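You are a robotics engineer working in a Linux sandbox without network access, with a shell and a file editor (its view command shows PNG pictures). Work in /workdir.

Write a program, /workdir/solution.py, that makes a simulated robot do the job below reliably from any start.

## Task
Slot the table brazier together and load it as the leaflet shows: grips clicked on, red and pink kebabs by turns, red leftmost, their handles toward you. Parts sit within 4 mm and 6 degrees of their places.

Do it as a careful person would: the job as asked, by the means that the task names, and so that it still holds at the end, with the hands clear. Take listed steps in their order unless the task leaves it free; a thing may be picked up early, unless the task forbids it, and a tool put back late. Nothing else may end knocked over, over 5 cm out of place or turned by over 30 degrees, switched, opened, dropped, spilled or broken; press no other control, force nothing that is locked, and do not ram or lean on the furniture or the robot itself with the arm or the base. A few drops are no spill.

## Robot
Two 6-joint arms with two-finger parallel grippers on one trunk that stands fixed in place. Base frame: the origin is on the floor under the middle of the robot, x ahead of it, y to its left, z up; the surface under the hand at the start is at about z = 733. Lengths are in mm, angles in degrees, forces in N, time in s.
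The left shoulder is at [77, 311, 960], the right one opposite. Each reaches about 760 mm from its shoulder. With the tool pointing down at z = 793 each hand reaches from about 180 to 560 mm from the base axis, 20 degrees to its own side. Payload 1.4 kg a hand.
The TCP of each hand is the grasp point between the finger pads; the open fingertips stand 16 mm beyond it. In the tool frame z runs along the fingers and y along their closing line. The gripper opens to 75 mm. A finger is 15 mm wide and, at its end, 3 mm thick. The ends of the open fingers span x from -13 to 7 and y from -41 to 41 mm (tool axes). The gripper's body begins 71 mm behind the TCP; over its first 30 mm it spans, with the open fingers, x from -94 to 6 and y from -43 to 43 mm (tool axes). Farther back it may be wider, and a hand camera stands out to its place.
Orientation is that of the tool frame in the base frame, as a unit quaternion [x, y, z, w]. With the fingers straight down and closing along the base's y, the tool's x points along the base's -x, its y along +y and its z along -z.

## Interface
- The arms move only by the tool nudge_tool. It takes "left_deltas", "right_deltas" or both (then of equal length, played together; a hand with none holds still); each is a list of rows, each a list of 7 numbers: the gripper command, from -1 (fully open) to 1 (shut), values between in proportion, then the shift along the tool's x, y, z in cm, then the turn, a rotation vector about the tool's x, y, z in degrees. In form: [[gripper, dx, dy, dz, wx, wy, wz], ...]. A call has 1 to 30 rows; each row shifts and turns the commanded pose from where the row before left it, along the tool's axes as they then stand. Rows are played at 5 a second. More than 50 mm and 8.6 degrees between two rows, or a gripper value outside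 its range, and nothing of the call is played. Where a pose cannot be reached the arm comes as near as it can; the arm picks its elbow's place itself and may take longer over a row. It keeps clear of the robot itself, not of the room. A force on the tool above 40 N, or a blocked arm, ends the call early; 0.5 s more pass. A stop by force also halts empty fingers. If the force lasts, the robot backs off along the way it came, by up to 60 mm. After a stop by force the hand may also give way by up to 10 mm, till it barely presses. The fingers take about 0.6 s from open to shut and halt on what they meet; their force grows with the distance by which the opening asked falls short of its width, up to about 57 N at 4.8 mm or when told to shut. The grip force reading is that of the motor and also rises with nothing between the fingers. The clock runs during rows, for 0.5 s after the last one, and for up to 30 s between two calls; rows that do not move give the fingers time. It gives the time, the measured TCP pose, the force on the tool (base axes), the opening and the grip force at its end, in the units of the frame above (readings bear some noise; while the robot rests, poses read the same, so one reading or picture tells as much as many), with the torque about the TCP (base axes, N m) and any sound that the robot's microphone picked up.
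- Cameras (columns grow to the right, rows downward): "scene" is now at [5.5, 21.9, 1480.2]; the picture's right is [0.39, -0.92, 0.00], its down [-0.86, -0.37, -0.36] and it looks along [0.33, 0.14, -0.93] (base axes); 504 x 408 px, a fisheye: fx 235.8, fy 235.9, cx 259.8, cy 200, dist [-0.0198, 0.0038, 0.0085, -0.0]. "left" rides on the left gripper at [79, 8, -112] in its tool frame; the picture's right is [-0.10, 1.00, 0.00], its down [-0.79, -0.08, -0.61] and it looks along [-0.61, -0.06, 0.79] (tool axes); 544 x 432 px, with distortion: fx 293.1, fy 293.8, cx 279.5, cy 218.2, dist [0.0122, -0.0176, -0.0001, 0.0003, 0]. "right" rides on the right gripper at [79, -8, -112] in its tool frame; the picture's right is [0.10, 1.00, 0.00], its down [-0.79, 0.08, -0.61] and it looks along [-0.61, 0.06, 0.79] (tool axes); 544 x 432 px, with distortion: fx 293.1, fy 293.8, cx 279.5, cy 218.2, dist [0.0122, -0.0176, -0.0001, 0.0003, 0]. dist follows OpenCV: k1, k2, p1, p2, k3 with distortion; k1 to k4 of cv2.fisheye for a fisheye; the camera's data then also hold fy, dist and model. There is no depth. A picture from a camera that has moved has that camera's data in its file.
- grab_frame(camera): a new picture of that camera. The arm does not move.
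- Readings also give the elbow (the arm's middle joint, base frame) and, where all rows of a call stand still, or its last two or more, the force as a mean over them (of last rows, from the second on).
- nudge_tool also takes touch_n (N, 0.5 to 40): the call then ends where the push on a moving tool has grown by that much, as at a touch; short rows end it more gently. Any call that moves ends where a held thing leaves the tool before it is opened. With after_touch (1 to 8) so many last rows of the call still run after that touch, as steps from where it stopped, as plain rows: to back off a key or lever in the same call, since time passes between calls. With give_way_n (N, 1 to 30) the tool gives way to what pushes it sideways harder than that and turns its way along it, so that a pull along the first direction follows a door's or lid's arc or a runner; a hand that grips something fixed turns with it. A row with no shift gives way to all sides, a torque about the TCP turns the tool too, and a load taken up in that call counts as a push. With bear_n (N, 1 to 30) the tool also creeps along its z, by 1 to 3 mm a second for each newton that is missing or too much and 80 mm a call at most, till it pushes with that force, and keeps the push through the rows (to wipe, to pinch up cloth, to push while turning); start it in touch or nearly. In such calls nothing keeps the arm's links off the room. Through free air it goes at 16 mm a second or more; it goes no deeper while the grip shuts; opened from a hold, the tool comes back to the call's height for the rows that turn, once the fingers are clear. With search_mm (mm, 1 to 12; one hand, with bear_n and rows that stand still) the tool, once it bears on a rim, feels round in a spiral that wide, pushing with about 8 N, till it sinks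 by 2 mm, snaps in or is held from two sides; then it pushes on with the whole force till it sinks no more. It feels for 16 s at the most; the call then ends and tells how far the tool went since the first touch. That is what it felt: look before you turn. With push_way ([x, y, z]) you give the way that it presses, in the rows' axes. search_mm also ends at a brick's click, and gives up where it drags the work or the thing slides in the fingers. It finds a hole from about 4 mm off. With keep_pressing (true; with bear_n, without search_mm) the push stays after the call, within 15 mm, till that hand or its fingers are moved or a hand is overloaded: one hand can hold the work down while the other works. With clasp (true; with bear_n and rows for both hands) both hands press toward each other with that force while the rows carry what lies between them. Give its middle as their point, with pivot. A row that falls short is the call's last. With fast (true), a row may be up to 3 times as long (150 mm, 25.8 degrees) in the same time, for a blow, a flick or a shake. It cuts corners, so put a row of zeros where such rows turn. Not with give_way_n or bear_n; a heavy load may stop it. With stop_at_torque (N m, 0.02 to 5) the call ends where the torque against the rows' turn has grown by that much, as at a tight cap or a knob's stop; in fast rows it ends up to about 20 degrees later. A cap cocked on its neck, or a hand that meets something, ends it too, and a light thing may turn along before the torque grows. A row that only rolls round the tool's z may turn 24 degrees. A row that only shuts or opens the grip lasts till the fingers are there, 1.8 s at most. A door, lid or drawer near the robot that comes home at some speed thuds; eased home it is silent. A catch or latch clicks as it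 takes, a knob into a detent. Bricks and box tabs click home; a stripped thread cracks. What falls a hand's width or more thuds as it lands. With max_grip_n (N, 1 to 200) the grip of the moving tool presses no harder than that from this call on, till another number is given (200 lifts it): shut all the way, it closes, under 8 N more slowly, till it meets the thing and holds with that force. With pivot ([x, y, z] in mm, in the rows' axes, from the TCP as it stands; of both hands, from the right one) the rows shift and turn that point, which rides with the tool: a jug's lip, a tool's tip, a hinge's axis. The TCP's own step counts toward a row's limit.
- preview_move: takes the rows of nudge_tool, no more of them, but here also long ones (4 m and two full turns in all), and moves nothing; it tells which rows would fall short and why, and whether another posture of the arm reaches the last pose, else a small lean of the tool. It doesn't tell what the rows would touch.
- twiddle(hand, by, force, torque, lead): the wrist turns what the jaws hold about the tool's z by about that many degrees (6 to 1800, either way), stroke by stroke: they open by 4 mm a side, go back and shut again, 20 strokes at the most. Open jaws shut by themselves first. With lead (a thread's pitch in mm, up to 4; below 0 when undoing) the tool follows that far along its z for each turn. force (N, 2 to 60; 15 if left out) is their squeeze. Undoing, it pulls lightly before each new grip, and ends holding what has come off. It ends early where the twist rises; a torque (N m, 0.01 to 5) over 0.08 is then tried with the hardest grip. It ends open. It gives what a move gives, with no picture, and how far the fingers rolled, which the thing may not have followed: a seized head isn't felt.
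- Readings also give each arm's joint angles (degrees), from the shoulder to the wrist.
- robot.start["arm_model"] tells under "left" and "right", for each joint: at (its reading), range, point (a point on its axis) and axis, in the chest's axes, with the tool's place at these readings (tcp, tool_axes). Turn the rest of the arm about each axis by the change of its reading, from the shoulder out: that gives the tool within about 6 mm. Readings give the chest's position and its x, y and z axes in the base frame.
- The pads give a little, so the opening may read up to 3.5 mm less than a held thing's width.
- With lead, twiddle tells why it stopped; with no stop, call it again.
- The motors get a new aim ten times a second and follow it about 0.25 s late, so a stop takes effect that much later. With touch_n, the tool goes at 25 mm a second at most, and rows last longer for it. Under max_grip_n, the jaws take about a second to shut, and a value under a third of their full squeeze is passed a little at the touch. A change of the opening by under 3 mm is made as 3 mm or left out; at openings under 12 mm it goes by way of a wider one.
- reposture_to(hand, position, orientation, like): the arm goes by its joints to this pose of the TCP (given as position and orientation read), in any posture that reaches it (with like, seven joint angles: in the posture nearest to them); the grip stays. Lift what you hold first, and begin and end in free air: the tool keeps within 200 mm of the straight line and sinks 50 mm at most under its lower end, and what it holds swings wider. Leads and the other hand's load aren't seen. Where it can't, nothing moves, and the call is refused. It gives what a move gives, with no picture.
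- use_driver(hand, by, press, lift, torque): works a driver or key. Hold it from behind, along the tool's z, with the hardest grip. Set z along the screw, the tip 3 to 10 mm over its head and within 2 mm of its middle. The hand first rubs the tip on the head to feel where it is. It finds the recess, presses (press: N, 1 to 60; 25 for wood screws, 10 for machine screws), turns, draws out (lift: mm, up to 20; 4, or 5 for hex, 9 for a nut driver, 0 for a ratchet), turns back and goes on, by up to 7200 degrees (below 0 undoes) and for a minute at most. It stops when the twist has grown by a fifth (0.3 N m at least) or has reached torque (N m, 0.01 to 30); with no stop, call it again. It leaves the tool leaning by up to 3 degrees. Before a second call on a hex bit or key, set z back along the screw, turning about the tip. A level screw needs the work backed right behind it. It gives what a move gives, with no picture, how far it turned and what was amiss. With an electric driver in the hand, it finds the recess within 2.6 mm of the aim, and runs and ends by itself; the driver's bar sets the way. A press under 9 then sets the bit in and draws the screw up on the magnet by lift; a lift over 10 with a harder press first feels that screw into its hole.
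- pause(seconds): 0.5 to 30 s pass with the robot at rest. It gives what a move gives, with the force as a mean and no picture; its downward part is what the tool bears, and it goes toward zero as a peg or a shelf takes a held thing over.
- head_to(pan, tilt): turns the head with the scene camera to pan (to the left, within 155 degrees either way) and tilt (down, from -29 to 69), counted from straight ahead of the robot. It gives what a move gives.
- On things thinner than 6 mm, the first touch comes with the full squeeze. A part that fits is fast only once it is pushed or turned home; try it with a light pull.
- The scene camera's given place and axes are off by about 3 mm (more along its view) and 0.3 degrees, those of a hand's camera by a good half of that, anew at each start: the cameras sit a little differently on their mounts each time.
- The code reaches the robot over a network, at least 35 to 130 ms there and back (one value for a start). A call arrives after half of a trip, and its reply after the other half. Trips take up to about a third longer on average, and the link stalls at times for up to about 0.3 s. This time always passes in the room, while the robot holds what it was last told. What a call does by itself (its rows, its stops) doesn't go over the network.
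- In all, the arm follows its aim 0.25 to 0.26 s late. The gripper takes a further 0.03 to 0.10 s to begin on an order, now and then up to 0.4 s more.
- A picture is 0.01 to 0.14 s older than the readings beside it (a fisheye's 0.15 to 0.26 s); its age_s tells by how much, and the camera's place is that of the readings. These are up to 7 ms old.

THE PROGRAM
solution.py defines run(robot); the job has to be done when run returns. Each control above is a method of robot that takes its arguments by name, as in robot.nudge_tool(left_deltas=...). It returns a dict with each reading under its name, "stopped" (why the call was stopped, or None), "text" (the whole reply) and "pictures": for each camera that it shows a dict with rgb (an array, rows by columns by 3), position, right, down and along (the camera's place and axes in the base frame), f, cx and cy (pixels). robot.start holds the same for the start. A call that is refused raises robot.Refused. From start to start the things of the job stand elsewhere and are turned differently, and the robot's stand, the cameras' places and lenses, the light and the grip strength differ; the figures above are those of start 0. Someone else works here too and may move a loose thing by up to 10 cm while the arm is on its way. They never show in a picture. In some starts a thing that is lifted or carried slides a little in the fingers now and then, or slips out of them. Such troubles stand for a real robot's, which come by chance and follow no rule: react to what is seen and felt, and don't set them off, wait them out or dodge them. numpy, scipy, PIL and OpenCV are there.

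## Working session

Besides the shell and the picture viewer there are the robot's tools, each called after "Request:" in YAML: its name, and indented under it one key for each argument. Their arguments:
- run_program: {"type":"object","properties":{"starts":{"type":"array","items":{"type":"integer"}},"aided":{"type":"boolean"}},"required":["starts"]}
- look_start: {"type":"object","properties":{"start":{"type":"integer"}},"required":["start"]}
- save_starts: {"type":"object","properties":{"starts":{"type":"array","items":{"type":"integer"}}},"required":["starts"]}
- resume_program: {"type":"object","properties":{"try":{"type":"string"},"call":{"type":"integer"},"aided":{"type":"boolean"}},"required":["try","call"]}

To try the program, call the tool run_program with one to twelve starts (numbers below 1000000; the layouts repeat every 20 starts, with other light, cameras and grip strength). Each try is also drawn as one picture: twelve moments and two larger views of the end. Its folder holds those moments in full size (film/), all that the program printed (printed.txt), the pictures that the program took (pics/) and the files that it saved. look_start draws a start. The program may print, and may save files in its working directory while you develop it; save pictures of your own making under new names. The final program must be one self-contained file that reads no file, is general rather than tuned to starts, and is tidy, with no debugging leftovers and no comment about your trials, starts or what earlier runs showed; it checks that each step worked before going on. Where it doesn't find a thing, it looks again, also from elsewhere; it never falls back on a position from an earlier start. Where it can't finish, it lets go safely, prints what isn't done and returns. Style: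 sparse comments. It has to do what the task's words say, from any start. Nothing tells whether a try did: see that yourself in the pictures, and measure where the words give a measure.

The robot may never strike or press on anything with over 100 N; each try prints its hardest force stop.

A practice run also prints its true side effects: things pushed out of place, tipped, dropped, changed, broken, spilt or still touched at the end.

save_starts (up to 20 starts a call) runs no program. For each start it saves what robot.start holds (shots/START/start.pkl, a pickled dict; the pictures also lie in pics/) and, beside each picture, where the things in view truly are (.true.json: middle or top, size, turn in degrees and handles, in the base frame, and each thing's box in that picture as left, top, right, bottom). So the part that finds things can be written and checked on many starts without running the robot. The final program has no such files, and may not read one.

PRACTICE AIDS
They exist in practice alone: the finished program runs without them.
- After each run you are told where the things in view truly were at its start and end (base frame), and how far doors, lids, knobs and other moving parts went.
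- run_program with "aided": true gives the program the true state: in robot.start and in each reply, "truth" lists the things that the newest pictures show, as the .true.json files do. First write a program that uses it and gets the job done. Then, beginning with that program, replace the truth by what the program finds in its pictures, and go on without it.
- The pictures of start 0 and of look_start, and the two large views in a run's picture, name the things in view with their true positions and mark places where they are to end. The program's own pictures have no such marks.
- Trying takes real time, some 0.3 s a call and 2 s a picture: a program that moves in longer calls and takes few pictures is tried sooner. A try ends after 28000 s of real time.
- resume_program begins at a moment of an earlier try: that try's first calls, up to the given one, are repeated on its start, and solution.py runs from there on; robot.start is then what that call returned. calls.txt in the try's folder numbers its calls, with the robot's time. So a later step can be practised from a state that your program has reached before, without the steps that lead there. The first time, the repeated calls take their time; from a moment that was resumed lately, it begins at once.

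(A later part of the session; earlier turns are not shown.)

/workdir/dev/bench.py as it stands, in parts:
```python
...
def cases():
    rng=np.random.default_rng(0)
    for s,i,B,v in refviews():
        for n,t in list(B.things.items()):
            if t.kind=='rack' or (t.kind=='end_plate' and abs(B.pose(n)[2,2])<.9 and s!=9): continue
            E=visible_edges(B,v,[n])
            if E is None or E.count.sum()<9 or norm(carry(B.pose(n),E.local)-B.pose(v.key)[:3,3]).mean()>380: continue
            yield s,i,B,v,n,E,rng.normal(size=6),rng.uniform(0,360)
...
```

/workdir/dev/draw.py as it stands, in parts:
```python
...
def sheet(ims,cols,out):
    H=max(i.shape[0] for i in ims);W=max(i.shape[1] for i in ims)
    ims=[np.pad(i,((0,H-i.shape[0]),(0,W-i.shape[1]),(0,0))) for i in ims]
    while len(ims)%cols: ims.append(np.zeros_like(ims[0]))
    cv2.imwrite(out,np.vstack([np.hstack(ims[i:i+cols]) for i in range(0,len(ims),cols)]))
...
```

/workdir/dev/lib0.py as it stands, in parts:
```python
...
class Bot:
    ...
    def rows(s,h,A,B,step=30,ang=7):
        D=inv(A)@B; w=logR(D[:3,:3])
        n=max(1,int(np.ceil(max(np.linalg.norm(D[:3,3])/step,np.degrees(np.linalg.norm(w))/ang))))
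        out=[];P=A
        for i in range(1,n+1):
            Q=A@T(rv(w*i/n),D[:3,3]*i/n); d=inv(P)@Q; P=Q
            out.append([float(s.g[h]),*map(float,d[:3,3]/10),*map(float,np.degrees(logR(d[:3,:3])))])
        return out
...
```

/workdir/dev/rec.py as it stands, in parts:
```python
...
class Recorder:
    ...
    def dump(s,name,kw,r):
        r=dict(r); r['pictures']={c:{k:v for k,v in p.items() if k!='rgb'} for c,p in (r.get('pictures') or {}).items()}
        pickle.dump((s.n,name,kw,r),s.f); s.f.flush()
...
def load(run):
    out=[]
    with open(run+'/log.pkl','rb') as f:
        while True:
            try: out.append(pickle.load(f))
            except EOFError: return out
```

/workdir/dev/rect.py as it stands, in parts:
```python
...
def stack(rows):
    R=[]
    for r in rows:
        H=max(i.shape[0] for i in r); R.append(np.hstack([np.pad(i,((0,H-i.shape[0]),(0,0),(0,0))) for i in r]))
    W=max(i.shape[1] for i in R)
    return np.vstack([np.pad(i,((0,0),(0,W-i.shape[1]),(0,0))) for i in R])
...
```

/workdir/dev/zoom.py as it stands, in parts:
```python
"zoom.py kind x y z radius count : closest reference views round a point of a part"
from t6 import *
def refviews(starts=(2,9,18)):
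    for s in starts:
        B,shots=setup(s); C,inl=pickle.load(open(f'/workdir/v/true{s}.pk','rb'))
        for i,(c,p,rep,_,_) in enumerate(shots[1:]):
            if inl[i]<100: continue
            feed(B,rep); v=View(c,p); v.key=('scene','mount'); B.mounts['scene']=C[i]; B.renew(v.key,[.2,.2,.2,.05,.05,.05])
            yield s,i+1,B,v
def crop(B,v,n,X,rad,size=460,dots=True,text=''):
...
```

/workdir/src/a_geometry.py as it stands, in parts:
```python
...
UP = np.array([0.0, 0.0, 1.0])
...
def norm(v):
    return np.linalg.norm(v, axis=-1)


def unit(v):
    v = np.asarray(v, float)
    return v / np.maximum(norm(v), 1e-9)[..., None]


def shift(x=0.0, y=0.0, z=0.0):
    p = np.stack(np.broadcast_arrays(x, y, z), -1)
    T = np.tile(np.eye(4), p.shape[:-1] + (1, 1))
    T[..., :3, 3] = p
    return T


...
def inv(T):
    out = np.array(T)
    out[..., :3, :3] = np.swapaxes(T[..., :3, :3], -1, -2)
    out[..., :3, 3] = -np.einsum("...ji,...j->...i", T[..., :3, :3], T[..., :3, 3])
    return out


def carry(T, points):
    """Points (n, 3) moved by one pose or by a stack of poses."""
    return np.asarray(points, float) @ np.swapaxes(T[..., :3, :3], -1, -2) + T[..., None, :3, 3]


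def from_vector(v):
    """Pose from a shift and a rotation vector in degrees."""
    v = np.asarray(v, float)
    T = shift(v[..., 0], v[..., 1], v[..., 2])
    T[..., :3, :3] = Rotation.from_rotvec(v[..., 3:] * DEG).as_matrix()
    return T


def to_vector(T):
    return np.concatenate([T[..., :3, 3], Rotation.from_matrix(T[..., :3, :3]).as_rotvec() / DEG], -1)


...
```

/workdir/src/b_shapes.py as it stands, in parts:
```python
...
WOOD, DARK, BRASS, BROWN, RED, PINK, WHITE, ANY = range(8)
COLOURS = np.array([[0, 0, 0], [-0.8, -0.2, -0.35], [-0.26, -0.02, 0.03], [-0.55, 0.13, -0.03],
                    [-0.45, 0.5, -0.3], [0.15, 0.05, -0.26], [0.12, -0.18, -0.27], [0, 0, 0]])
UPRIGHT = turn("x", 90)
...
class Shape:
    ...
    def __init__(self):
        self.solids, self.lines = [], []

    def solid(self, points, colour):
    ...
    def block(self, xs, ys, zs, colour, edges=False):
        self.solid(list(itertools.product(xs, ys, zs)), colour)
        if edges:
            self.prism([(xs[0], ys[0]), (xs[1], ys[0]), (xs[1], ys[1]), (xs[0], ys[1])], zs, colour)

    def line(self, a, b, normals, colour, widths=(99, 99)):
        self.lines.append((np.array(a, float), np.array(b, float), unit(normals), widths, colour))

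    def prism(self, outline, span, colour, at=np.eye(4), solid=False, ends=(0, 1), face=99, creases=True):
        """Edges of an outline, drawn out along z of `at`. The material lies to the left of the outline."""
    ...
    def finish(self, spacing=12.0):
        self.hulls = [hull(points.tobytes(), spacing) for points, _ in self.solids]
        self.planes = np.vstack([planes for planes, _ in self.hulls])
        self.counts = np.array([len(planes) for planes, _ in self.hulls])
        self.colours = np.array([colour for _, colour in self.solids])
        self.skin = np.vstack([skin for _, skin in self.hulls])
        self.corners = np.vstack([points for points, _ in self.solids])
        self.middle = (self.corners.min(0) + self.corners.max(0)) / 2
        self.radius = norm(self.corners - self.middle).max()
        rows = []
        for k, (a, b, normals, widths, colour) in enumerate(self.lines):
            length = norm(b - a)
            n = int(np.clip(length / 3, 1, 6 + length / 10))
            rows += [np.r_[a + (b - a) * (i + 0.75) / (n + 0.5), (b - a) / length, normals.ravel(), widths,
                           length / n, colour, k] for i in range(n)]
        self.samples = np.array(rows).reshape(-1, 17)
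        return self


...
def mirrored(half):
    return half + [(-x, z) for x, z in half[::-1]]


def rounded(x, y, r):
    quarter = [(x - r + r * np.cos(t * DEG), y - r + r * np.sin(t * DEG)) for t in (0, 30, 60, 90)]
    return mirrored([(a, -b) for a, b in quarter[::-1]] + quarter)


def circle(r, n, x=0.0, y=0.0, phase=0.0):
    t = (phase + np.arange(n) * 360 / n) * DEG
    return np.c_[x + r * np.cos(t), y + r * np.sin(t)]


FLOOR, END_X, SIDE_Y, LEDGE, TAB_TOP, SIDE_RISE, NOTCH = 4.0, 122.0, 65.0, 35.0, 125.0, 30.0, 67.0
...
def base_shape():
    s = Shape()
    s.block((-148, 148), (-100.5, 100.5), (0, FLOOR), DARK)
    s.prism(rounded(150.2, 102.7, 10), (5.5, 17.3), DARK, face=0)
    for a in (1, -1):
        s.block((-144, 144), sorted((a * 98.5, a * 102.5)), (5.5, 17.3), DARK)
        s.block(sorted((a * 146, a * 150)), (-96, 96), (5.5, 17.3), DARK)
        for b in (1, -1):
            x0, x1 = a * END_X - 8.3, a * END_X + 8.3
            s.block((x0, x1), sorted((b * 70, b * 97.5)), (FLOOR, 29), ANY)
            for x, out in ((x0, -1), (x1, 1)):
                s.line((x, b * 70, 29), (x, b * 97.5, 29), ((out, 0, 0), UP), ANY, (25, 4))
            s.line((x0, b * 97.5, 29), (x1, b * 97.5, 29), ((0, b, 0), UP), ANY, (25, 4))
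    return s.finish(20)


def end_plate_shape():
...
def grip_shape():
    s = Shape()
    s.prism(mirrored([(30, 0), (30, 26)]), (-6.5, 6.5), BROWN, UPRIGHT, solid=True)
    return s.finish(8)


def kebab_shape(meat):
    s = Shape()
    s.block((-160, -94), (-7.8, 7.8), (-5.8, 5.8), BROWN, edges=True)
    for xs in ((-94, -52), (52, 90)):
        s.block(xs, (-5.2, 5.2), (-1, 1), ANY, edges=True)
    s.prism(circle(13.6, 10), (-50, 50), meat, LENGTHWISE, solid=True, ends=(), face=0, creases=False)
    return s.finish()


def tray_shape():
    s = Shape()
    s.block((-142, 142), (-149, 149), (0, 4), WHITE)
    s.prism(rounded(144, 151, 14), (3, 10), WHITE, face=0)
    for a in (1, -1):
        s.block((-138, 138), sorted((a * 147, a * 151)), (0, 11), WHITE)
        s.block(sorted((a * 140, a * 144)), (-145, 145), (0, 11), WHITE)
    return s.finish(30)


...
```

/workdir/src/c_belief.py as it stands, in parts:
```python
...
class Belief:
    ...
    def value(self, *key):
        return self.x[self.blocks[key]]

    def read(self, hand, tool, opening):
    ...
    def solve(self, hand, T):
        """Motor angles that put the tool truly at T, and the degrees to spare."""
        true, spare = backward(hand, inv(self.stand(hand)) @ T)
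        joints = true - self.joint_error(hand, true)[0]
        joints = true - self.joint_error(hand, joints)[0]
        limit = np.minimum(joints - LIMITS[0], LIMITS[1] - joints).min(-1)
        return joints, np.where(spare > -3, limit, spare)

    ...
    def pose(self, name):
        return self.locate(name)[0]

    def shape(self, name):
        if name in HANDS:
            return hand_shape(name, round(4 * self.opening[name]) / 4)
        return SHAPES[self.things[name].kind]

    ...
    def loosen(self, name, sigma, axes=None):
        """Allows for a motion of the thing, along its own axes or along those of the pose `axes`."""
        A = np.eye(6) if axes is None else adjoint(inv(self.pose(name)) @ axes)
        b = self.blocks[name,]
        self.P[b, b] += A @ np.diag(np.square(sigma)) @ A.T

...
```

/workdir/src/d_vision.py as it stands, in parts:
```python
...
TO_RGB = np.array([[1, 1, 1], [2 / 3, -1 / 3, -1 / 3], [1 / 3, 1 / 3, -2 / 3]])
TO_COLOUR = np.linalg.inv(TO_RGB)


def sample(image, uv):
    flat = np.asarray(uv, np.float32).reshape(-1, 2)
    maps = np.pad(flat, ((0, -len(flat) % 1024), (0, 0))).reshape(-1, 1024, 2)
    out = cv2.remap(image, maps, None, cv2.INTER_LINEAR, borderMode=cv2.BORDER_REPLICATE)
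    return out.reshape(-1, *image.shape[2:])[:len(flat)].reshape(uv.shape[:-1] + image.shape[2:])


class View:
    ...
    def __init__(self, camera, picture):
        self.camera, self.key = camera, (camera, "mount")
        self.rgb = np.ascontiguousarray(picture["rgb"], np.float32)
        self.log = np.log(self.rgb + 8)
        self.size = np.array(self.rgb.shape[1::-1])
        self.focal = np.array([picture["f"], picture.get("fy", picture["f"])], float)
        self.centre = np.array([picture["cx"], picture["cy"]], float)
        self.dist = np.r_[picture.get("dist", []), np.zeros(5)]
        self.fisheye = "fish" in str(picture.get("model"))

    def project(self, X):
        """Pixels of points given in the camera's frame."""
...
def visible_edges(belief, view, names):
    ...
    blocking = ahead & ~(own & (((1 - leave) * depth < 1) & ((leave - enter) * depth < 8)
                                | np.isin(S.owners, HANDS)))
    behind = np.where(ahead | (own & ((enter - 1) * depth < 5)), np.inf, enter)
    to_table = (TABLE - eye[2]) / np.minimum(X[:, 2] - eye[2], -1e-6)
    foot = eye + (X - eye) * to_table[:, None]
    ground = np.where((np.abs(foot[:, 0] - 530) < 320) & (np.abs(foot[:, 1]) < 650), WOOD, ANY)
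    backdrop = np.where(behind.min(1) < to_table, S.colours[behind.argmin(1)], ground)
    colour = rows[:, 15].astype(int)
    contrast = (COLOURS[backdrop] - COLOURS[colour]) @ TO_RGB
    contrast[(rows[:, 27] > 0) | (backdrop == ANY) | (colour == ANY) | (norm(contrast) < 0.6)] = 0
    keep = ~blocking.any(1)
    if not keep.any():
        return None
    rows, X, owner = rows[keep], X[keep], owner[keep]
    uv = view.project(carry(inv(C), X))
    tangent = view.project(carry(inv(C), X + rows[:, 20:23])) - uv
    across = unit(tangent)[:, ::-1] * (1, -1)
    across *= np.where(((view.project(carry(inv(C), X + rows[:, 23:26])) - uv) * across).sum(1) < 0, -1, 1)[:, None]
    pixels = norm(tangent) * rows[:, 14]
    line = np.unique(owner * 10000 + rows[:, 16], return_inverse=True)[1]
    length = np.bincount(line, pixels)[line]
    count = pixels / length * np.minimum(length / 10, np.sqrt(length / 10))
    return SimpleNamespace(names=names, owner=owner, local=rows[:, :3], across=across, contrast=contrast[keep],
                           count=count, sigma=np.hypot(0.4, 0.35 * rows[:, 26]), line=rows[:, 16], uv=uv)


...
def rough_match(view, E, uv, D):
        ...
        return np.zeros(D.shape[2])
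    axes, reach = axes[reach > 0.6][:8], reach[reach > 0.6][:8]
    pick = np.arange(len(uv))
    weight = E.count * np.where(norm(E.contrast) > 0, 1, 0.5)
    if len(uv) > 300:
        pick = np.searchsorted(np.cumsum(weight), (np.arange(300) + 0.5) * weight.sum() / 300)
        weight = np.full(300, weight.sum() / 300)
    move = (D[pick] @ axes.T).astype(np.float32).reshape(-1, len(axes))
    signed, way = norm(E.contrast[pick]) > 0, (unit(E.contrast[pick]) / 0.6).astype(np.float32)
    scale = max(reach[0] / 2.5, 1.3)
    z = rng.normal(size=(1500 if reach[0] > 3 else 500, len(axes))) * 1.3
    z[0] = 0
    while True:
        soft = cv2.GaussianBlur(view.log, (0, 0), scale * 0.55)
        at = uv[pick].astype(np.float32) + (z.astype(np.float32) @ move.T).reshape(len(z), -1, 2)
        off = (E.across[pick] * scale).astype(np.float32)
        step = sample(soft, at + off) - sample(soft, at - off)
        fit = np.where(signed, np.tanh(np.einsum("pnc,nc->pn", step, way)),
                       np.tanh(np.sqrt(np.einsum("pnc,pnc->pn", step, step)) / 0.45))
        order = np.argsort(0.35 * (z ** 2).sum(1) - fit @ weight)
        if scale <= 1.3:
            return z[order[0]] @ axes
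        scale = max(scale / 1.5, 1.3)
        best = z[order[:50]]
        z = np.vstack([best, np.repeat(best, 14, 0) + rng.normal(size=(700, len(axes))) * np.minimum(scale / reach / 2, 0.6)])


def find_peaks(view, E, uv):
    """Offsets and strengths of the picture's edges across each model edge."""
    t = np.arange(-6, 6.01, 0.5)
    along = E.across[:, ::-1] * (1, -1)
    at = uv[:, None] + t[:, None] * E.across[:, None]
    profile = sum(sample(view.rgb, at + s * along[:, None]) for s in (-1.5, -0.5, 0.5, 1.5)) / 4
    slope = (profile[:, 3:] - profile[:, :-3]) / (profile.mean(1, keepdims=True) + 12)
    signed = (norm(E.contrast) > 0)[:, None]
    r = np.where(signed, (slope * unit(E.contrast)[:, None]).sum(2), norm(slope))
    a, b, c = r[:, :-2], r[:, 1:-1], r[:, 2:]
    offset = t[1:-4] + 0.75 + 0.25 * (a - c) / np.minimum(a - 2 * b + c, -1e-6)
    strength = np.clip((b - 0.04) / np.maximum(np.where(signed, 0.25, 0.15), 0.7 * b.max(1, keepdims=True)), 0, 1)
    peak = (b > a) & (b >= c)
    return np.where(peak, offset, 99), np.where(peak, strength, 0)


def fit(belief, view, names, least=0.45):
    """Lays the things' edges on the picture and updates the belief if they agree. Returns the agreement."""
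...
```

```bash
cd /workdir/dev; cat > refine.py <<'E'
from zoom import *
import os
for s in (2,9,18):
    f=f'/workdir/v/obj{s}.pk'
    if os.path.exists(f): os.remove(f)
    for _,i,B,v in refviews((s,)):
        for n,t in B.things.items():
            if i==1 and t.kind=='tray': B.loosen(n,[3,3,0,0,0,.5])
            if i==1 and t.kind=='end_plate' and abs(B.pose(n)[2,2])<.9: B.loosen(n,[4,4,4,4,4,4],B.pose(n)@shift(0,0,60))
            if t.kind!='rack': fit(B,v,[n],.55)
    print(s,{n[:3]+n[-2:]:B.value(n).round(1).tolist() for n in B.things if n[0] not in 'p' and n[-2:] not in('10','12')})
    pickle.dump({n:B.pose(n) for n in B.things},open(f,'wb'))
E
python3 - <<'E'
s=open('zoom.py').read()
s=s.replace("        for i,(c,p,rep,_,_) in enumerate(shots[1:]):\n            if inl","        if os.path.exists(f'/workdir/v/obj{s}.pk'):\n            for n,T in pickle.load(open(f'/workdir/v/obj{s}.pk','rb')).items(): B.put(n,B.things[n].kind,T,[.1,.1,.1,.05,.05,.05])\n        for i,(c,p,rep,_,_) in enumerate(shots[1:]):\n            if inl").replace("from t6 import *","from t6 import *\nimport os")
open('zoom.py','w').write(s)
E
python3 refine.py; python3 bench.py
```

```text
2 {'base0': [-0.1, -0.0, -0.5, -0.0, -0.0, 0.5], 'ende1': [-0.2, -0.0, 0.3, 0.0, -0.0, 0.0], 'side2': [-0.0, -0.1, 0.4, 0.0, -0.0, 0.1], 'ende3': [0.1, -4.9, 0.5, -1.2, -0.3, -0.1], 'side4': [-0.2, -0.1, 0.4, -0.1, -0.0, 0.0], 'grae5': [-0.2, -0.2, 0.0, -0.0, 0.0, -0.0], 'brie6': [-0.1, -0.2, -0.1, -0.0, 0.0, 0.1], 'brie7': [-0.4, 0.0, -0.0, 0.0, -0.0, 0.4], 'redb8': [-0.8, 0.6, -0.4, 0.6, 0.0, -0.2], 'gri14': [0.0, -0.0, -0.6, 0.3, 0.4, -0.1], 'gri15': [-0.2, 0.1, -0.1, 0.0, -0.0, -0.1], 'racck': [0.0, 0.0, 0.0, 0.0, 0.0, 0.0], 'traay': [-1.5, -0.7, 0.1, -0.0, 0.0, -0.0]}
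9 {'base0': [0.0, 0.1, -0.4, 0.0, 0.0, -0.3], 'ende1': [-0.2, 0.1, 0.3, -0.0, -0.1, -0.1], 'side2': [-0.0, -0.1, 0.4, 0.0, -0.1, 0.0], 'ende3': [2.6, -1.0, 0.6, -0.8, -1.2, -0.4], 'side4': [-0.1, -0.0, 0.4, -0.1, -0.0, 0.1], 'grae5': [-0.4, 0.1, 0.1, -0.0, 0.0, 0.3], 'brie6': [-0.4, -0.4, -0.2, 0.0, 0.0, 0.1], 'brie7': [-0.3, -0.2, -0.0, -0.0, 0.0, -0.1], 'redb8': [0.4, 0.5, -0.1, 1.3, -0.2, -0.3], 'gri14': [0.1, 0.2, -0.1, 0.1, 0.0, -0.1], 'gri15': [0.2, -0.0, 0.0, -0.0, -0.1, 0.2], 'racck': [0.0, 0.0, 0.0, 0.0, 0.0, 0.0], 'traay': [1.3, -0.9, -0.5, -0.1, -0.0, -0.2]}
18 {'base0': [-0.4, -0.0, -0.4, -0.0, 0.0, 0.1], 'ende1': [0.2, -0.2, -0.3, 0.1, -0.0, -0.2], 'side2': [-0.0, 0.1, 0.4, -0.1, -0.1, -0.0], 'ende3': [2.2, 2.0, -0.4, 5.4, -1.8, -1.1], 'side4': [-0.1, 0.0, 0.4, 0.0, 0.1, -0.1], 'grae5': [-0.2, -0.3, -0.4, -0.0, -0.0, -0.3], 'brie6': [-0.3, 0.2, -0.1, -0.0, -0.0, -0.0], 'brie7': [-0.1, -0.0, -0.0, -0.0, 0.0, -0.1], 'redb8': [1.2, 0.1, 0.1, 1.6, -0.3, 0.1], 'gri14': [-0.2, -0.2, 0.1, 0.0, -0.1, 0.1], 'gri15': [0.1, -0.0, -0.0, -0.0, 0.0, -0.3], 'racck': [0.0, 0.0, 0.0, 0.0, 0.0, 0.0], 'traay': [1.1, 2.5, -0.1, -0.1, 0.0, -0.1]}
base        n  59 px 1.41 fail 0.46 q [0.65 0.74 0.82] q of fails [0.81 0.85 0.88] neg [0.19 0.33 0.55]
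briquette   n  63 px 0.17 fail 0.05 q [0.76 0.9  0.96] q of fails [0.61 0.8  0.84] neg [0.19 0.36 0.63]
side_plate  n  55 px 0.45 fail 0.20 q [0.75 0.81 0.85] q of fails [0.74 0.74 0.79] neg [0.31 0.51 0.66]
grate       n  26 px 0.43 fail 0.19 q [0.58 0.69 0.77] q of fails [0.64 0.65 0.72] neg [0.33 0.55 0.83]
end_plate   n  22 px 0.97 fail 0.41 q [0.59 0.71 0.85] q of fails [0.55 0.74 0.83] neg [0.23 0.36 0.5 ]
red_kebab   n  56 px 2.37 fail 0.73 q [0.48 0.55 0.59] q of fails [0.69 0.71 0.79] neg [0.28 0.4  0.56]
pink_kebab  n  39 px 1.19 fail 0.46 q [0.55 0.58 0.61] q of fails [0.8  0.88 0.89] neg [0.27 0.57 0.77]
grip        n  30 px 1.93 fail 0.57 q [0.51 0.57 0.68] q of fails [0.68 0.69 0.79] neg [0.14 0.25 0.26]
tray        n  27 px 2.47 fail 0.74 q [0.79 0.82 0.93] q of fails [0.88 0.9  1.  ] neg [0.28 0.42 0.67]
34.41138577461243
```

```bash
cd /workdir/dev; cat > bfail.py <<'E'
from bench import *
kinds=sys.argv[1].split(','); ims={k:[] for k in kinds}; per=12//len(kinds)
for s,i,B,v,n,E,g,a in cases():
    t=B.things[n]
    if t.kind not in kinds: continue
    x,P,L=B.x.copy(),B.P.copy(),t.local; mid=shift(*carry(L,[B.shape(n).middle])[0]); sg=np.array([5,5,.3,.1,.1,3])
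    t.local=mid@from_vector(g*sg)@inv(mid)@L; B.loosen(n,sg,mid); r=fit(B,v,[n],0); T=B.pose(n); C=inv(B.pose(v.key))
    e=np.sqrt(np.mean(((v.project(carry(C@T,E.local))-E.uv)*E.across).sum(1)**2))
    if e>1.5:
        W=carry(T,E.local); c=W.mean(0)
        ims[t.kind].append(crop(B,v,n,c,norm(W-c).max()*1.1,text=f'{s}/{i} e{e:.1f} q{r.quality:.2f} {to_vector(inv(mid)@T@inv(L)@mid)[[0,1,5]].round(1)} {(g*sg)[[0,1,5]].round(0)}'))
    B.x,B.P,t.local=x.copy(),P.copy(),L
sheet([i for k in kinds for i in ims[k][::max(1,len(ims[k])//per)][:per]],4,'/workdir/v/o.png')
E
python3 bfail.py base,grip,red_kebab
```

```text
(no output)
```

View /workdir/v/o.png

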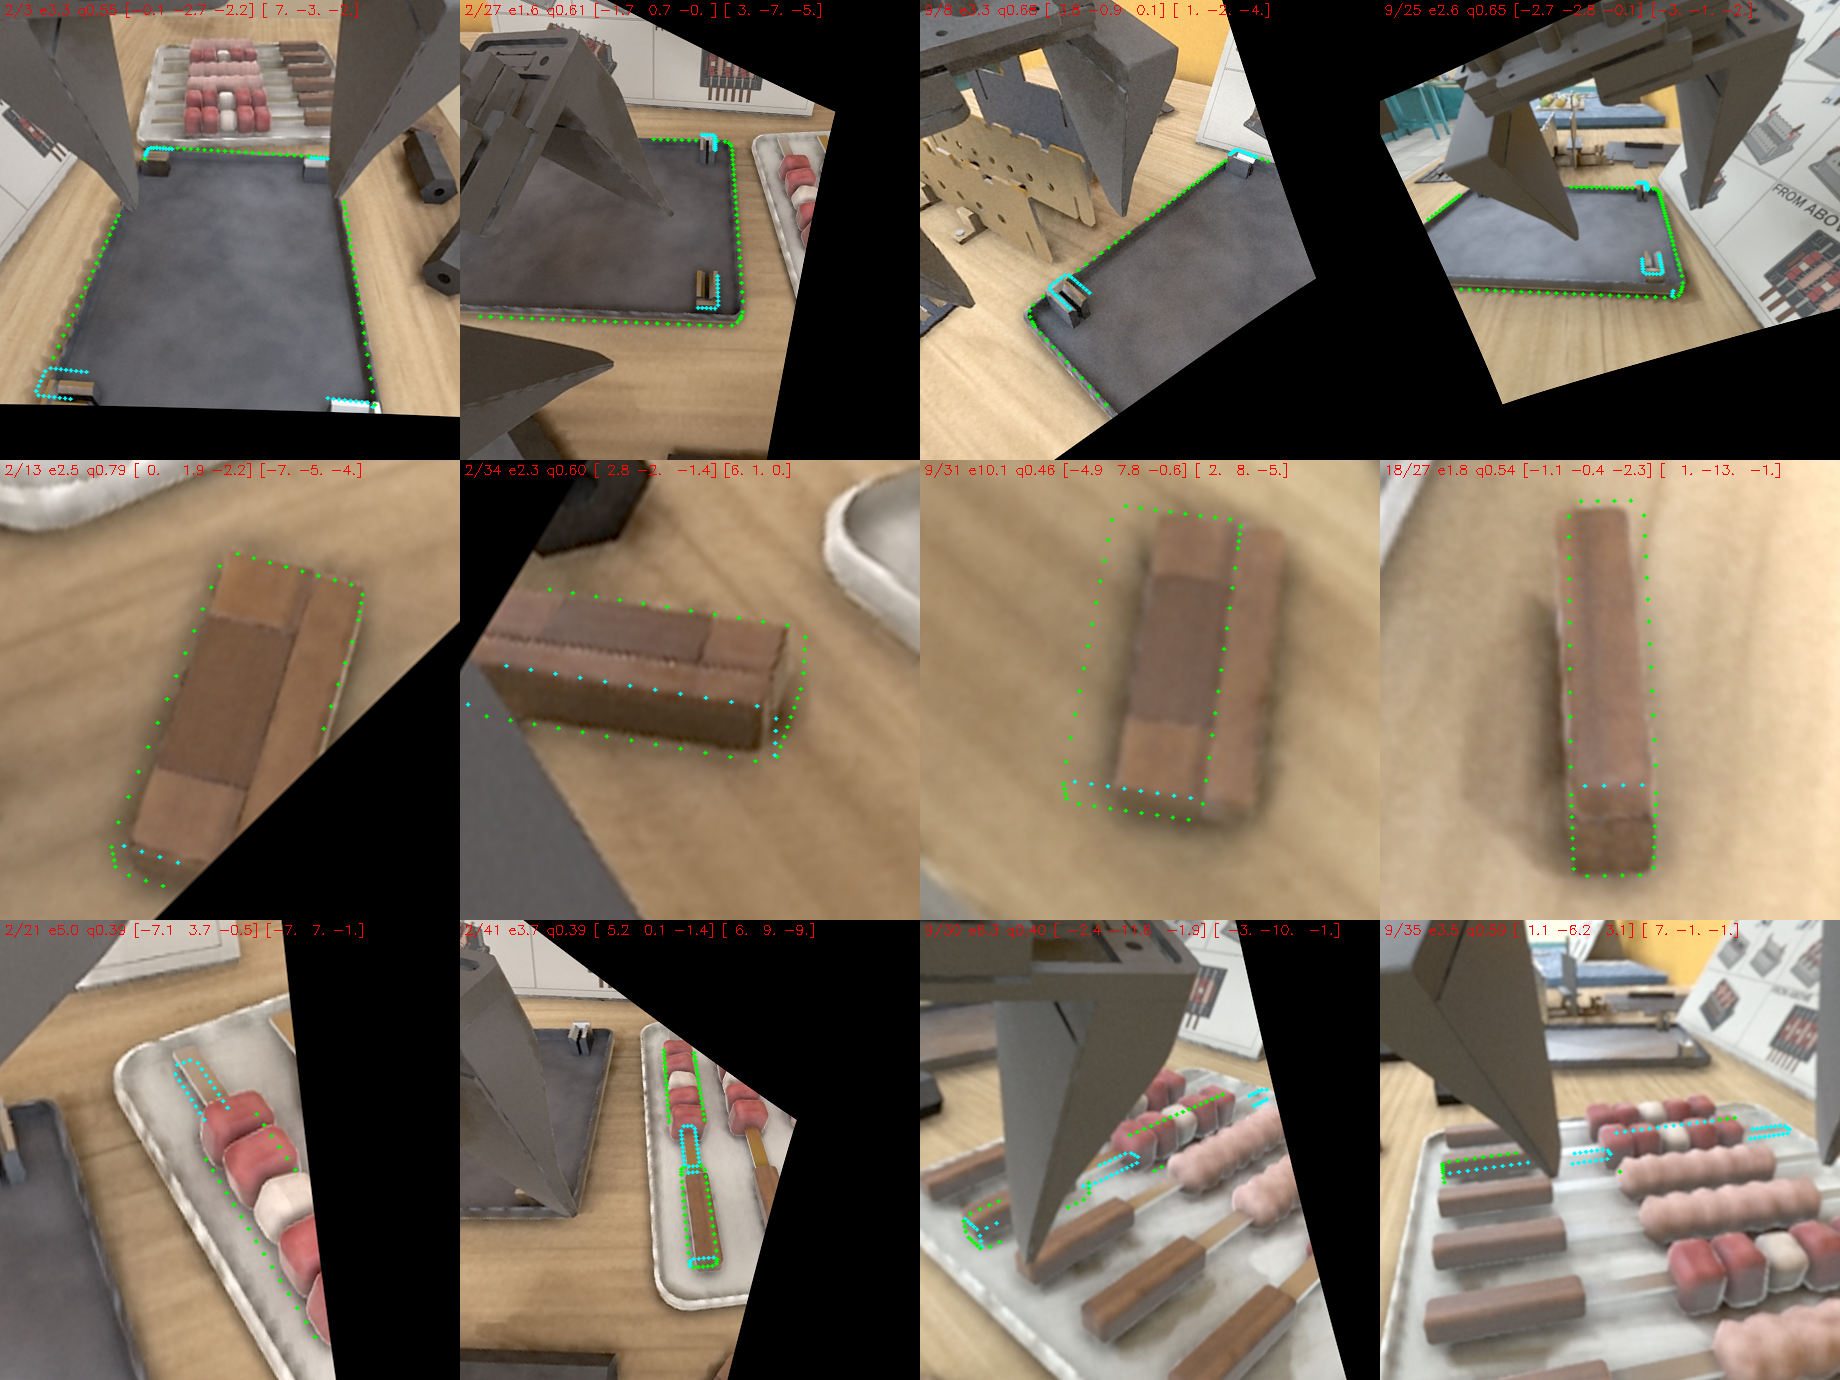

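```bash
cd /workdir/dev; cat > col.py <<'E'
from bench import *
G=collections.defaultdict(list); Dn=collections.defaultdict(list)
for s,i,B,v,n,E,g,a in cases():
    def step(o,w=2): return (sample(v.log,E.uv+(o+w)*E.across)-sample(v.log,E.uv+(o-w)*E.across))@TO_COLOUR
    st=step(0); d=np.stack([step(o) for o in(-7,-5,5,7)],1)
    for c,x,y in zip(E.contrast@TO_COLOUR,st,d):
        k=(B.things[n].kind.replace('red_','').replace('pink_',''),tuple(c.round(2).tolist())); G[k].append(x); Dn[k]+=list(y)
for k in sorted(G):
    if len(G[k])<150: continue
    x=np.array(G[k]); d=np.array(Dn[k]); m=np.median(x,0); d=d[norm(d)<np.percentile(norm(d),90)]; S=d.T@d/len(d); w=np.linalg.solve(S,m)
    print(k,len(x),'step',m,'abs',np.median(abs(x),0),'noise',np.sqrt(np.diag(S)).round(3),'lda',unit(w))
E
python3 col.py
```

```text
('base', (0.0, 0.0, 0.0)) 1954 step [-0.43  0.01  0.  ] abs [0.51 0.08 0.15] noise [0.34 0.07 0.12] lda [-0.63  0.7  -0.34]
('base', (0.8, 0.2, 0.35)) 3993 step [0.44 0.12 0.25] abs [0.47 0.12 0.25] noise [0.19 0.04 0.07] lda [0.24 0.16 0.96]
('briquette', (0.0, 0.0, 0.0)) 1805 step [-0.19  0.01  0.01] abs [0.49 0.05 0.07] noise [0.15 0.05 0.07] lda [-0.76  0.36  0.55]
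('briquette', (0.8, 0.2, 0.35)) 2723 step [0.63 0.13 0.24] abs [0.63 0.13 0.24] noise [0.17 0.03 0.04] lda [0.14 0.71 0.69]
('end_plate', (0.0, 0.0, 0.0)) 965 step [0.01 0.06 0.08] abs [0.23 0.09 0.11] noise [0.13 0.05 0.08] lda [0.07 0.97 0.24]
('end_plate', (0.8, 0.2, 0.35)) 1556 step [0.43 0.07 0.18] abs [0.56 0.08 0.18] noise [0.09 0.04 0.05] lda [0.64 0.18 0.75]
('grate', (0.0, 0.0, 0.0)) 241 step [-0.03  0.04  0.07] abs [0.39 0.09 0.15] noise [0.27 0.09 0.15] lda [-0.2   0.38  0.9 ]
('grate', (0.8, 0.2, 0.35)) 7289 step [0.4  0.15 0.33] abs [0.46 0.15 0.33] noise [0.27 0.1  0.18] lda [ 0.35 -0.22  0.91]
('grip', (0.0, 0.0, 0.0)) 395 step [-0.04 -0.04  0.02] abs [0.45 0.06 0.12] noise [0.14 0.03 0.05] lda [-0.07 -0.95  0.31]
('grip', (0.55, -0.13, 0.03)) 1250 step [ 0.14 -0.06  0.04] abs [0.24 0.07 0.09] noise [0.14 0.03 0.04] lda [ 0.04 -0.88  0.47]
('kebab', (0.0, 0.0, 0.0)) 4089 step [ 0.02 -0.09 -0.05] abs [0.23 0.1  0.08] noise [0.14 0.05 0.05] lda [-0.1  -0.98 -0.16]
('kebab', (0.57, -0.68, 0.03)) 1113 step [ 0.1  -0.18  0.02] abs [0.25 0.19 0.03] noise [0.19 0.11 0.04] lda [ 0.05 -0.68  0.73]
('kebab', (0.67, -0.31, -0.24)) 2598 step [ 0.22 -0.12 -0.05] abs [0.27 0.12 0.06] noise [0.14 0.05 0.05] lda [ 0.08 -0.81  0.58]
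('side_plate', (-0.54, -0.18, -0.38)) 590 step [-0.36 -0.14 -0.29] abs [0.37 0.14 0.3 ] noise [0.09 0.04 0.08] lda [-0.66 -0.54 -0.52]
('side_plate', (0.0, 0.0, 0.0)) 5946 step [-0.14  0.01  0.  ] abs [0.31 0.06 0.12] noise [0.16 0.05 0.1 ] lda [-0.67  0.52 -0.53]
('tray', (0.0, 0.0, 0.0)) 1473 step [-0.05  0.09  0.17] abs [0.33 0.1  0.17] noise [0.2  0.05 0.05] lda [0.09 0.07 0.99]
```

```bash
cd /workdir && python3 - <<'E'
p='src/d_vision.py'; s=open(p).read()
s=s.replace('''TO_COLOUR = np.linalg.inv(TO_RGB)
''','''TO_COLOUR = np.linalg.inv(TO_RGB)
# Brightness, hue and saturation, weighted so that shadows count for little.
METRIC = np.array([[0.8, 0, 0], [0, 4.5, 0.8], [0, -2.25, 1.6]])
TO_FEATURE = (TO_COLOUR @ METRIC).astype(np.float32)
''')
s=s.replace("        self.size = np.array(self.rgb","        self.features = self.log @ TO_FEATURE\n        self.size = np.array(self.rgb")
s=s.replace("contrast = (COLOURS[backdrop] - COLOURS[colour]) @ TO_RGB","contrast = (COLOURS[backdrop] - COLOURS[colour]) @ METRIC")
s=s.replace("(norm(contrast) < 0.6)] = 0","(norm(contrast) < 0.4)] = 0")
s=s.replace("soft = cv2.GaussianBlur(view.log,","soft = cv2.GaussianBlur(view.features,")
s=s.replace("(unit(E.contrast[pick]) / 0.6)","(unit(E.contrast[pick]) / 0.35)").replace("step, step)) / 0.45))","step, step)) / 0.35))")
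s=s.replace("slope = (profile[:, 3:] - profile[:, :-3]) / (profile.mean(1, keepdims=True) + 12)","slope = (profile[:, 3:] - profile[:, :-3]) / (profile.mean(1, keepdims=True) + 12) @ TO_FEATURE")
s=s.replace("np.clip((b - 0.04) / np.maximum(np.where(signed, 0.25, 0.15), 0.7 * b.max(1, keepdims=True)), 0, 1)","np.clip((b - np.where(signed, 0.04, 0.07)) / np.maximum(0.15, 0.7 * b.max(1, keepdims=True)), 0, 1)")
open(p,'w').write(s)
p='src/b_shapes.py'; s=open(p).read()
s=s.replace("[-0.8, -0.2, -0.35], [-0.26, -0.02, 0.03], [-0.55, 0.13, -0.03]","[-0.8, -0.18, -0.33], [-0.26, -0.02, 0.03], [-0.4, 0.11, -0.04]")
open(p,'w').write(s)
E
cd dev; python3 refine.py >/dev/null; python3 bench.py
```

```text
base        n  58 px 1.11 fail 0.33 q [0.63 0.78 0.87] q of fails [0.91 0.91 0.91] neg [0.15 0.44 0.61]
briquette   n  63 px 0.19 fail 0.00 q [0.88 0.96 0.98] q of fails [] neg [0.1 0.3 0.6]
side_plate  n  55 px 0.46 fail 0.18 q [0.71 0.8  0.84] q of fails [0.79 0.79 0.8 ] neg [0.3  0.5  0.86]
grate       n  26 px 0.42 fail 0.04 q [0.59 0.66 0.73] q of fails [0.68] neg [0.25 0.55 0.73]
end_plate   n  22 px 0.59 fail 0.09 q [0.54 0.68 0.78] q of fails [0.7  0.83] neg [0.16 0.32 0.36]
red_kebab   n  56 px 1.30 fail 0.32 q [0.43 0.54 0.59] q of fails [0.57 0.6  0.7 ] neg [0.23 0.38 0.67]
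pink_kebab  n  39 px 1.45 fail 0.46 q [0.54 0.61 0.66] q of fails [0.72 0.74 0.86] neg [0.19 0.52 0.59]
grip        n  30 px 0.66 fail 0.00 q [0.62 0.7  0.75] q of fails [] neg [0.11 0.23 0.3 ]
tray        n  26 px 1.19 fail 0.42 q [0.57 0.74 0.78] q of fails [0.8  0.81 0.87] neg [0.07 0.29 0.54]
30.021018028259277
```

```bash
cd /workdir/dev; cat > resid.py <<'E'
from bench import *
kind=sys.argv[1].split(','); G=collections.defaultdict(list)
for s,i,B,v,n,E,g,a in cases():
    if B.things[n].kind not in kind: continue
    off,st=find_peaks(v,E,E.uv); m=st/(1+(off/3)**2); b=m.argmax(1); k=np.arange(len(b)); sc=(E.sigma**2-.16)**.5/.35
    C=B.pose(v.key); T=B.pose(n); ray=unit(C[:3,3]-carry(T,E.local))@T[:3,:3]
    for l,o,w,c,r in zip(E.line,off[k,b]/sc,st[k,b],norm(E.contrast)>0,ray): G[int(l),bool(c)].append((o,w,*r))
S=SHAPES[kind[0]]
for (l,c),x in sorted(G.items()):
    x=np.array(x)
    if len(x)<int(sys.argv[2]): continue
    a,b,nn,_,_=S.lines[l]; ok=x[:,1]>.3
    print(a.round(0),b.round(0),'S' if c else 'u',len(x),f'found {ok.mean():.2f}',np.percentile(x[ok,0],[25,50,75]).round(1) if ok.any() else '')
E
python3 resid.py base 90; echo; python3 resid.py pink_kebab,red_kebab 110; echo; python3 resid.py tray 60; echo; python3 resid.py grip 30; echo;  python3 resid.py end_plate 35
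```

```text
[150. -93.   6.] [150.  93.   6.] S 271 found 0.99 [-2.8 -2.4 -1.6]
[150. -93.  17.] [150.  93.  17.] S 418 found 1.00 [-0.8 -0.4 -0.1]
[140. 103.   6.] [-140.  103.    6.] S 155 found 0.88 [-3.4 -2.9  2.3]
[140. 103.  17.] [-140.  103.   17.] S 920 found 1.00 [-0.5 -0.2  0.1]
[-150.   93.   17.] [-150.  -93.   17.] S 666 found 0.98 [-0.6 -0.1  0.3]
[-140. -103.    6.] [ 140. -103.    6.] S 507 found 0.97 [-2.5 -1.9  0.8]
[-140. -103.   17.] [ 140. -103.   17.] S 613 found 0.99 [-0.5 -0.3 -0.1]
[114.  70.  29.] [114.  98.  29.] u 171 found 1.00 [-0.5 -0.3 -0.1]
[130.  70.  29.] [130.  98.  29.] u 178 found 0.97 [-0.7 -0.4  0.2]
[114.  98.  29.] [130.  98.  29.] u 145 found 0.99 [-1.8 -0.8 -0.4]
[114. -70.  29.] [114. -98.  29.] u 158 found 1.00 [-0.5 -0.3 -0.1]
[130. -70.  29.] [130. -98.  29.] u 164 found 1.00 [-0.9 -0.6 -0.3]
[114. -98.  29.] [130. -98.  29.] u 122 found 1.00 [-0.6 -0.3  0.2]
[-130.   70.   29.] [-130.   98.   29.] u 217 found 1.00 [-1.  -0.4  0.2]
[-130.   98.   29.] [-114.   98.   29.] u 122 found 0.98 [-2.3 -1.2 -0.4]
[-130.  -70.   29.] [-130.  -98.   29.] u 248 found 0.99 [-1.  -0.   0.4]
[-130.  -98.   29.] [-114.  -98.   29.] u 104 found 0.99 [-1.3 -0.4  0. ]

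[-160.   -8.   -6.] [-94.  -8.  -6.] S 552 found 0.91 [-1.9 -1.2 -0.5]
[-160.   -8.    6.] [-94.  -8.   6.] u 401 found 1.00 [-0.4  0.1  0.7]
[-160.   -8.    6.] [-94.  -8.   6.] S 299 found 1.00 [-2.2 -1.2 -0.5]
[-160.   -8.   -6.] [-160.   -8.    6.] S 120 found 1.00 [-2.2 -1.5 -0.9]
[-94.  -8.   6.] [-94.   8.   6.] u 190 found 0.99 [-2.7 -2.1 -0.7]
[-94.  -8.   6.] [-94.   8.   6.] S 111 found 0.98 [-3.1 -2.5 -1.7]
[-94.   8.  -6.] [-160.    8.   -6.] S 288 found 0.99 [-1.8 -0.8 -0.1]
[-94.   8.   6.] [-160.    8.    6.] u 163 found 0.98 [-0.5  0.6  1.9]
[-94.   8.   6.] [-160.    8.    6.] S 543 found 1.00 [-1.1 -0.5 -0.1]
[-160.    8.   -6.] [-160.   -8.   -6.] S 285 found 1.00 [-0.7 -0.4 -0.1]
[-160.    8.    6.] [-160.   -8.    6.] u 251 found 0.84 [-0.1  1.2  1.7]
[-94.  -5.  -1.] [-52.  -5.  -1.] u 451 found 0.97 [-1.7 -0.7  0.1]
[-94.  -5.   1.] [-52.  -5.   1.] u 202 found 0.99 [-1.4 -0.8 -0.3]
[-52.  -5.   1.] [-52.   5.   1.] u 178 found 0.90 [-3.7 -2.7 -1.4]
[-52.   5.  -1.] [-94.   5.  -1.] u 187 found 0.98 [-1.  -0.4  0.2]
[-52.   5.   1.] [-94.   5.   1.] u 455 found 0.88 [-0.5 -0.1  0.3]
[52. -5. -1.] [90. -5. -1.] u 196 found 0.96 [-1.8 -1.3 -0.2]
[90. -5.  1.] [90.  5.  1.] u 110 found 1.00 [-1.2 -0.5  0.5]
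[90.  5.  1.] [52.  5.  1.] u 182 found 0.97 [-0.9 -0.5  0.3]
[-50.  14.   0.] [50. 14.  0.] S 251 found 0.98 [-1.  -0.3  0.3]
[-50.  11.   8.] [50. 11.  8.] S 456 found 0.96 [-0.5  0.7  1.5]
[-50. -11.   8.] [ 50. -11.   8.] S 186 found 0.99 [-0.7  0.5  1.8]
[-50. -14.   0.] [ 50. -14.   0.] S 265 found 0.99 [-1.9 -1.  -0.1]
[-50. -11.  -8.] [ 50. -11.  -8.] S 430 found 0.90 [-2.5 -0.8  1.5]
[-50.  11.  -8.] [50. 11. -8.] S 159 found 0.97 [-1.9 -0.6  1.6]

[ 144. -137.   10.] [144. 137.  10.] S 195 found 0.99 [-0.1  0.5  1. ]
[130. 151.   3.] [-130.  151.    3.] S 93 found 1.00 [-0.4 -0.1  0. ]
[130. 151.  10.] [-130.  151.   10.] S 341 found 0.95 [0.3 0.7 1.2]
[-144.  137.    3.] [-144. -137.    3.] S 317 found 1.00 [-3.2 -0.8 -0.3]
[-144.  137.   10.] [-144. -137.   10.] S 100 found 1.00 [-2.9  0.2  0.4]
[-130. -151.   10.] [ 130. -151.   10.] S 77 found 0.70 [-4.2 -3.2 -1.1]

[30.  6. -0.] [30.  7. 26.] S 144 found 0.99 [-0.7 -0.3  0.1]
[30. -6.  0.] [30. -6. 26.] S 63 found 1.00 [-1.9 -1.2 -0.6]
[30.  6. -0.] [30. -6.  0.] S 65 found 0.97 [-1.2 -0.6 -0.1]
[30.  7. 26.] [-30.   7.  26.] u 118 found 1.00 [-0.4 -0.1  0. ]
[30.  7. 26.] [-30.   7.  26.] S 175 found 1.00 [-0.9 -0.5  0. ]
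[30. -6. 26.] [-30.  -6.  26.] u 49 found 0.98 [-0.2 -0.1  0.2]
[30. -6. 26.] [-30.  -6.  26.] S 155 found 0.97 [-1.3 -0.9  0.5]
[30.  7. 26.] [30. -6. 26.] S 32 found 1.00 [-1.5 -1.2 -0.9]
[-30.   7.  26.] [-30.   6.   0.] u 70 found 1.00 [-0.3 -0.2  0. ]
[-30.   7.  26.] [-30.   6.   0.] S 74 found 1.00 [-0.6 -0.3  0.2]
[-30.  -6.  26.] [-30.  -6.   0.] S 120 found 0.97 [-1.1 -0.6  0. ]
[-30.   7.  26.] [-30.  -6.  26.] u 32 found 0.91 [-1.3  0.1  0.9]
[-30.   7.  26.] [-30.  -6.  26.] S 48 found 0.98 [-1.  -0.8 -0.5]
[-30.   6.  -0.] [30.  6. -0.] u 48 found 1.00 [-0.   0.4  1.4]
[-30.   6.  -0.] [30.  6. -0.] S 172 found 1.00 [-0.5 -0.2  0.2]
[-30.  -6.   0.] [30. -6.  0.] S 168 found 0.99 [-1.3 -0.7 -0.1]
[-30.   6.  -0.] [-30.  -6.   0.] S 34 found 0.97 [-0.8 -0.5 -0.2]

[90.  2. -0.] [90.  2. 91.] S 98 found 0.93 [-1.2  0.   0.5]
[90. -2.  0.] [90. -1. 91.] S 73 found 1.00 [-0.1  0.1  0.2]
[86.  2. 95.] [70.  2. 95.] S 48 found 0.92 [-0.2 -0.1  0.1]
[67.  2. 92.] [67.  2. 60.] S 41 found 1.00 [-0.6 -0.5 -0.3]
[67. -1. 92.] [67. -1. 60.] u 46 found 0.96 [-0.1  0.1  0.4]
[67. -1. 92.] [67. -1. 60.] S 48 found 0.85 [-0.5 -0.   1. ]
[63.  2. 60.] [63.  2. 92.] u 36 found 1.00 [-0.8 -0.5  0.1]
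[63.  2. 60.] [63.  2. 92.] S 55 found 0.98 [-1.3  1.8  3.4]
[63. -1. 60.] [63. -1. 92.] S 43 found 1.00 [0.  0.4 2.8]
[60.  2. 95.] [15.  2. 95.] u 63 found 0.95 [-0.6 -0.2  0.4]
[60.  2. 95.] [15.  2. 95.] S 97 found 0.97 [-0.5 -0.1  0.1]
[60. -1. 95.] [15. -1. 95.] u 72 found 0.88 [-2.1 -0.3  0.2]
[15.  2. 95.] [ 15.   2. 121.] u 50 found 1.00 [-0.2  0.1  0.3]
[15.  2. 95.] [ 15.   2. 121.] S 41 found 0.95 [-0.4  0.1  0.3]
[ 11.   2. 125.] [-11.   2. 125.] S 59 found 1.00 [-0.3  0.   0.2]
[ 11.  -1. 125.] [-11.  -1. 125.] u 46 found 1.00 [-2.6 -2.  -0.2]
[-15.  -1. 121.] [-15.  -1.  95.] S 66 found 0.95 [-0.2 -0.1  0.4]
[-15.   2.  95.] [-60.   2.  95.] S 120 found 0.97 [-0.6 -0.2  0.1]
[-15.  -1.  95.] [-60.  -1.  95.] u 55 found 1.00 [-2.7 -2.4 -0.2]
[-63.  -1.  92.] [-63.  -1.  60.] S 82 found 0.95 [-0.3  1.6  2.8]
[-67.   2.  60.] [-67.   2.  92.] S 79 found 1.00 [-0.5 -0.1  2.6]
[-70.   2.  95.] [-86.   2.  95.] S 51 found 0.90 [-0.6 -0.3 -0.1]
[-90.  -1.  91.] [-90.  -2.   0.] S 140 found 0.99 [-0.2  0.1  0.3]
[-90.   2.  -0.] [90.  2. -0.] S 76 found 0.93 [0.2 0.3 0.5]
[-90.  -2.   0.] [90. -2.  0.] S 76 found 0.78 [0.4 1.3 2.2]
[-45. -16.  31.] [ 45. -16.  31.] u 60 found 1.00 [-1.   0.1  0.8]
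[-45. -16.  31.] [ 45. -16.  31.] S 70 found 0.99 [-0.8 -0.6 -0.2]
[ 45. -16.  31.] [45. 16. 31.] u 42 found 0.98 [-1.2 -0.6  0.7]
[45. 16. 31.] [-45.  16.  31.] u 36 found 1.00 [-3.  -0.7  0.2]
```

```bash
cd /workdir && python3 - <<'E'
p='src/b_shapes.py'; s=open(p).read()
s=s.replace('''        self.solids, self.lines = [], []
''','''        self.solids, self.lines, self.slack = [], [], 0.35
''')
s=s.replace("unit(normals), widths, colour))","unit(normals), widths, colour, self.slack))")
s=s.replace("for k, (a, b, normals, widths, colour) in enumerate","for k, (a, b, normals, widths, colour, slack) in enumerate")
s=s.replace("length / n, colour, k] for i","length / n, colour, k + slack / 10] for i")
s=s.replace('''    s.prism(rounded(150.2, 102.7, 10), (5.5, 17.3), DARK, face=0)
''','''    s.prism(rounded(150, 102.5, 10), (12, 17.3), DARK, ends=(1,), face=0)
''')
s=s.replace("x0, x1 = a * END_X - 8.3, a * END_X + 8.3","x0, x1 = a * END_X - 8, a * END_X + 8").replace("b * 97.5","b * 97")
s=s.replace('''((0, b, 0), UP), ANY, (25, 4))
    return''','''((0, b, 0), UP), ANY, (25, 4))
    s.slack = 1.3
    s.prism(rounded(150, 102.5, 10), (10, 15), DARK, ends=(0,))
    return''')
s=s.replace("s.prism(mirrored([(30, 0), (30, 26)]), (-6.5, 6.5), BROWN, UPRIGHT, solid=True)","s.prism(mirrored([(29.6, 0.4), (29.6, 25.6)]), (-6.1, 6.1), BROWN, UPRIGHT, solid=True)")
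s=s.replace("s.block((-160, -94), (-7.8, 7.8), (-5.8, 5.8), BROWN, edges=True)","s.block((-159.6, -96), (-7.3, 7.3), (-5.3, 5.3), BROWN, edges=True)")
s=s.replace('''    for xs in ((-94, -52), (52, 90)):
        s.block(xs, (-5.2, 5.2), (-1, 1), ANY, edges=True)
''','''    for xs in ((-96, -48), (48, 89.5)):
        s.block(xs, (-4.8, 4.8), (-1, 1), ANY, edges=True)
    s.slack = 1.3
''')
s=s.replace("s.prism(circle(13.6, 10), (-50, 50)","s.prism(circle(13.4, 10), (-52, 52)")
s=s.replace("    s.prism(rounded(144, 151, 14), (3, 10), WHITE, face=0)","    s.slack = 1.2\n    s.prism(rounded(144, 151, 14), (3, 10), WHITE, face=0)")
open(p,'w').write(s)
p='src/d_vision.py'; s=open(p).read()
s=s.replace("owner * 10000 + rows[:, 16], return","owner * 10000 + rows[:, 16], return")
s=s.replace("sigma=np.hypot(0.4, 0.35 * rows[:, 26]), line=rows[:, 16], uv=uv)","sigma=np.hypot(0.4, rows[:, 16] % 1 * 10 * rows[:, 26]), line=rows[:, 16], uv=uv)")
open(p,'w').write(s)
E
cd dev; python3 refine.py >/dev/null; python3 bench.py; python3 bfail.py base,side_plate,pink_kebab
```

```text
base        n  57 px 0.30 fail 0.04 q [0.84 0.92 0.94] q of fails [0.86 0.91] neg [0.2  0.53 0.81]
briquette   n  63 px 0.17 fail 0.00 q [0.88 0.95 0.98] q of fails [] neg [0.12 0.3  0.51]
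side_plate  n  55 px 0.50 fail 0.16 q [0.7  0.8  0.84] q of fails [0.75 0.78 0.82] neg [0.28 0.55 0.94]
grate       n  26 px 0.40 fail 0.00 q [0.59 0.65 0.72] q of fails [] neg [0.35 0.5  0.73]
end_plate   n  22 px 0.58 fail 0.09 q [0.54 0.68 0.75] q of fails [0.79 0.84] neg [0.16 0.33 0.57]
red_kebab   n  57 px 0.57 fail 0.11 q [0.68 0.76 0.82] q of fails [0.63 0.71 0.77] neg [0.27 0.54 0.96]
pink_kebab  n  39 px 0.54 fail 0.10 q [0.75 0.78 0.87] q of fails [0.63 0.75 1.  ] neg [0.26 0.59 0.91]
grip        n  30 px 0.41 fail 0.03 q [0.77 0.83 0.86] q of fails [0.69] neg [0.09 0.22 0.28]
tray        n  26 px 1.03 fail 0.35 q [0.75 0.91 0.98] q of fails [0.98 0.99 1.  ] neg [0.17 0.54 0.94]
30.616868019104004
```

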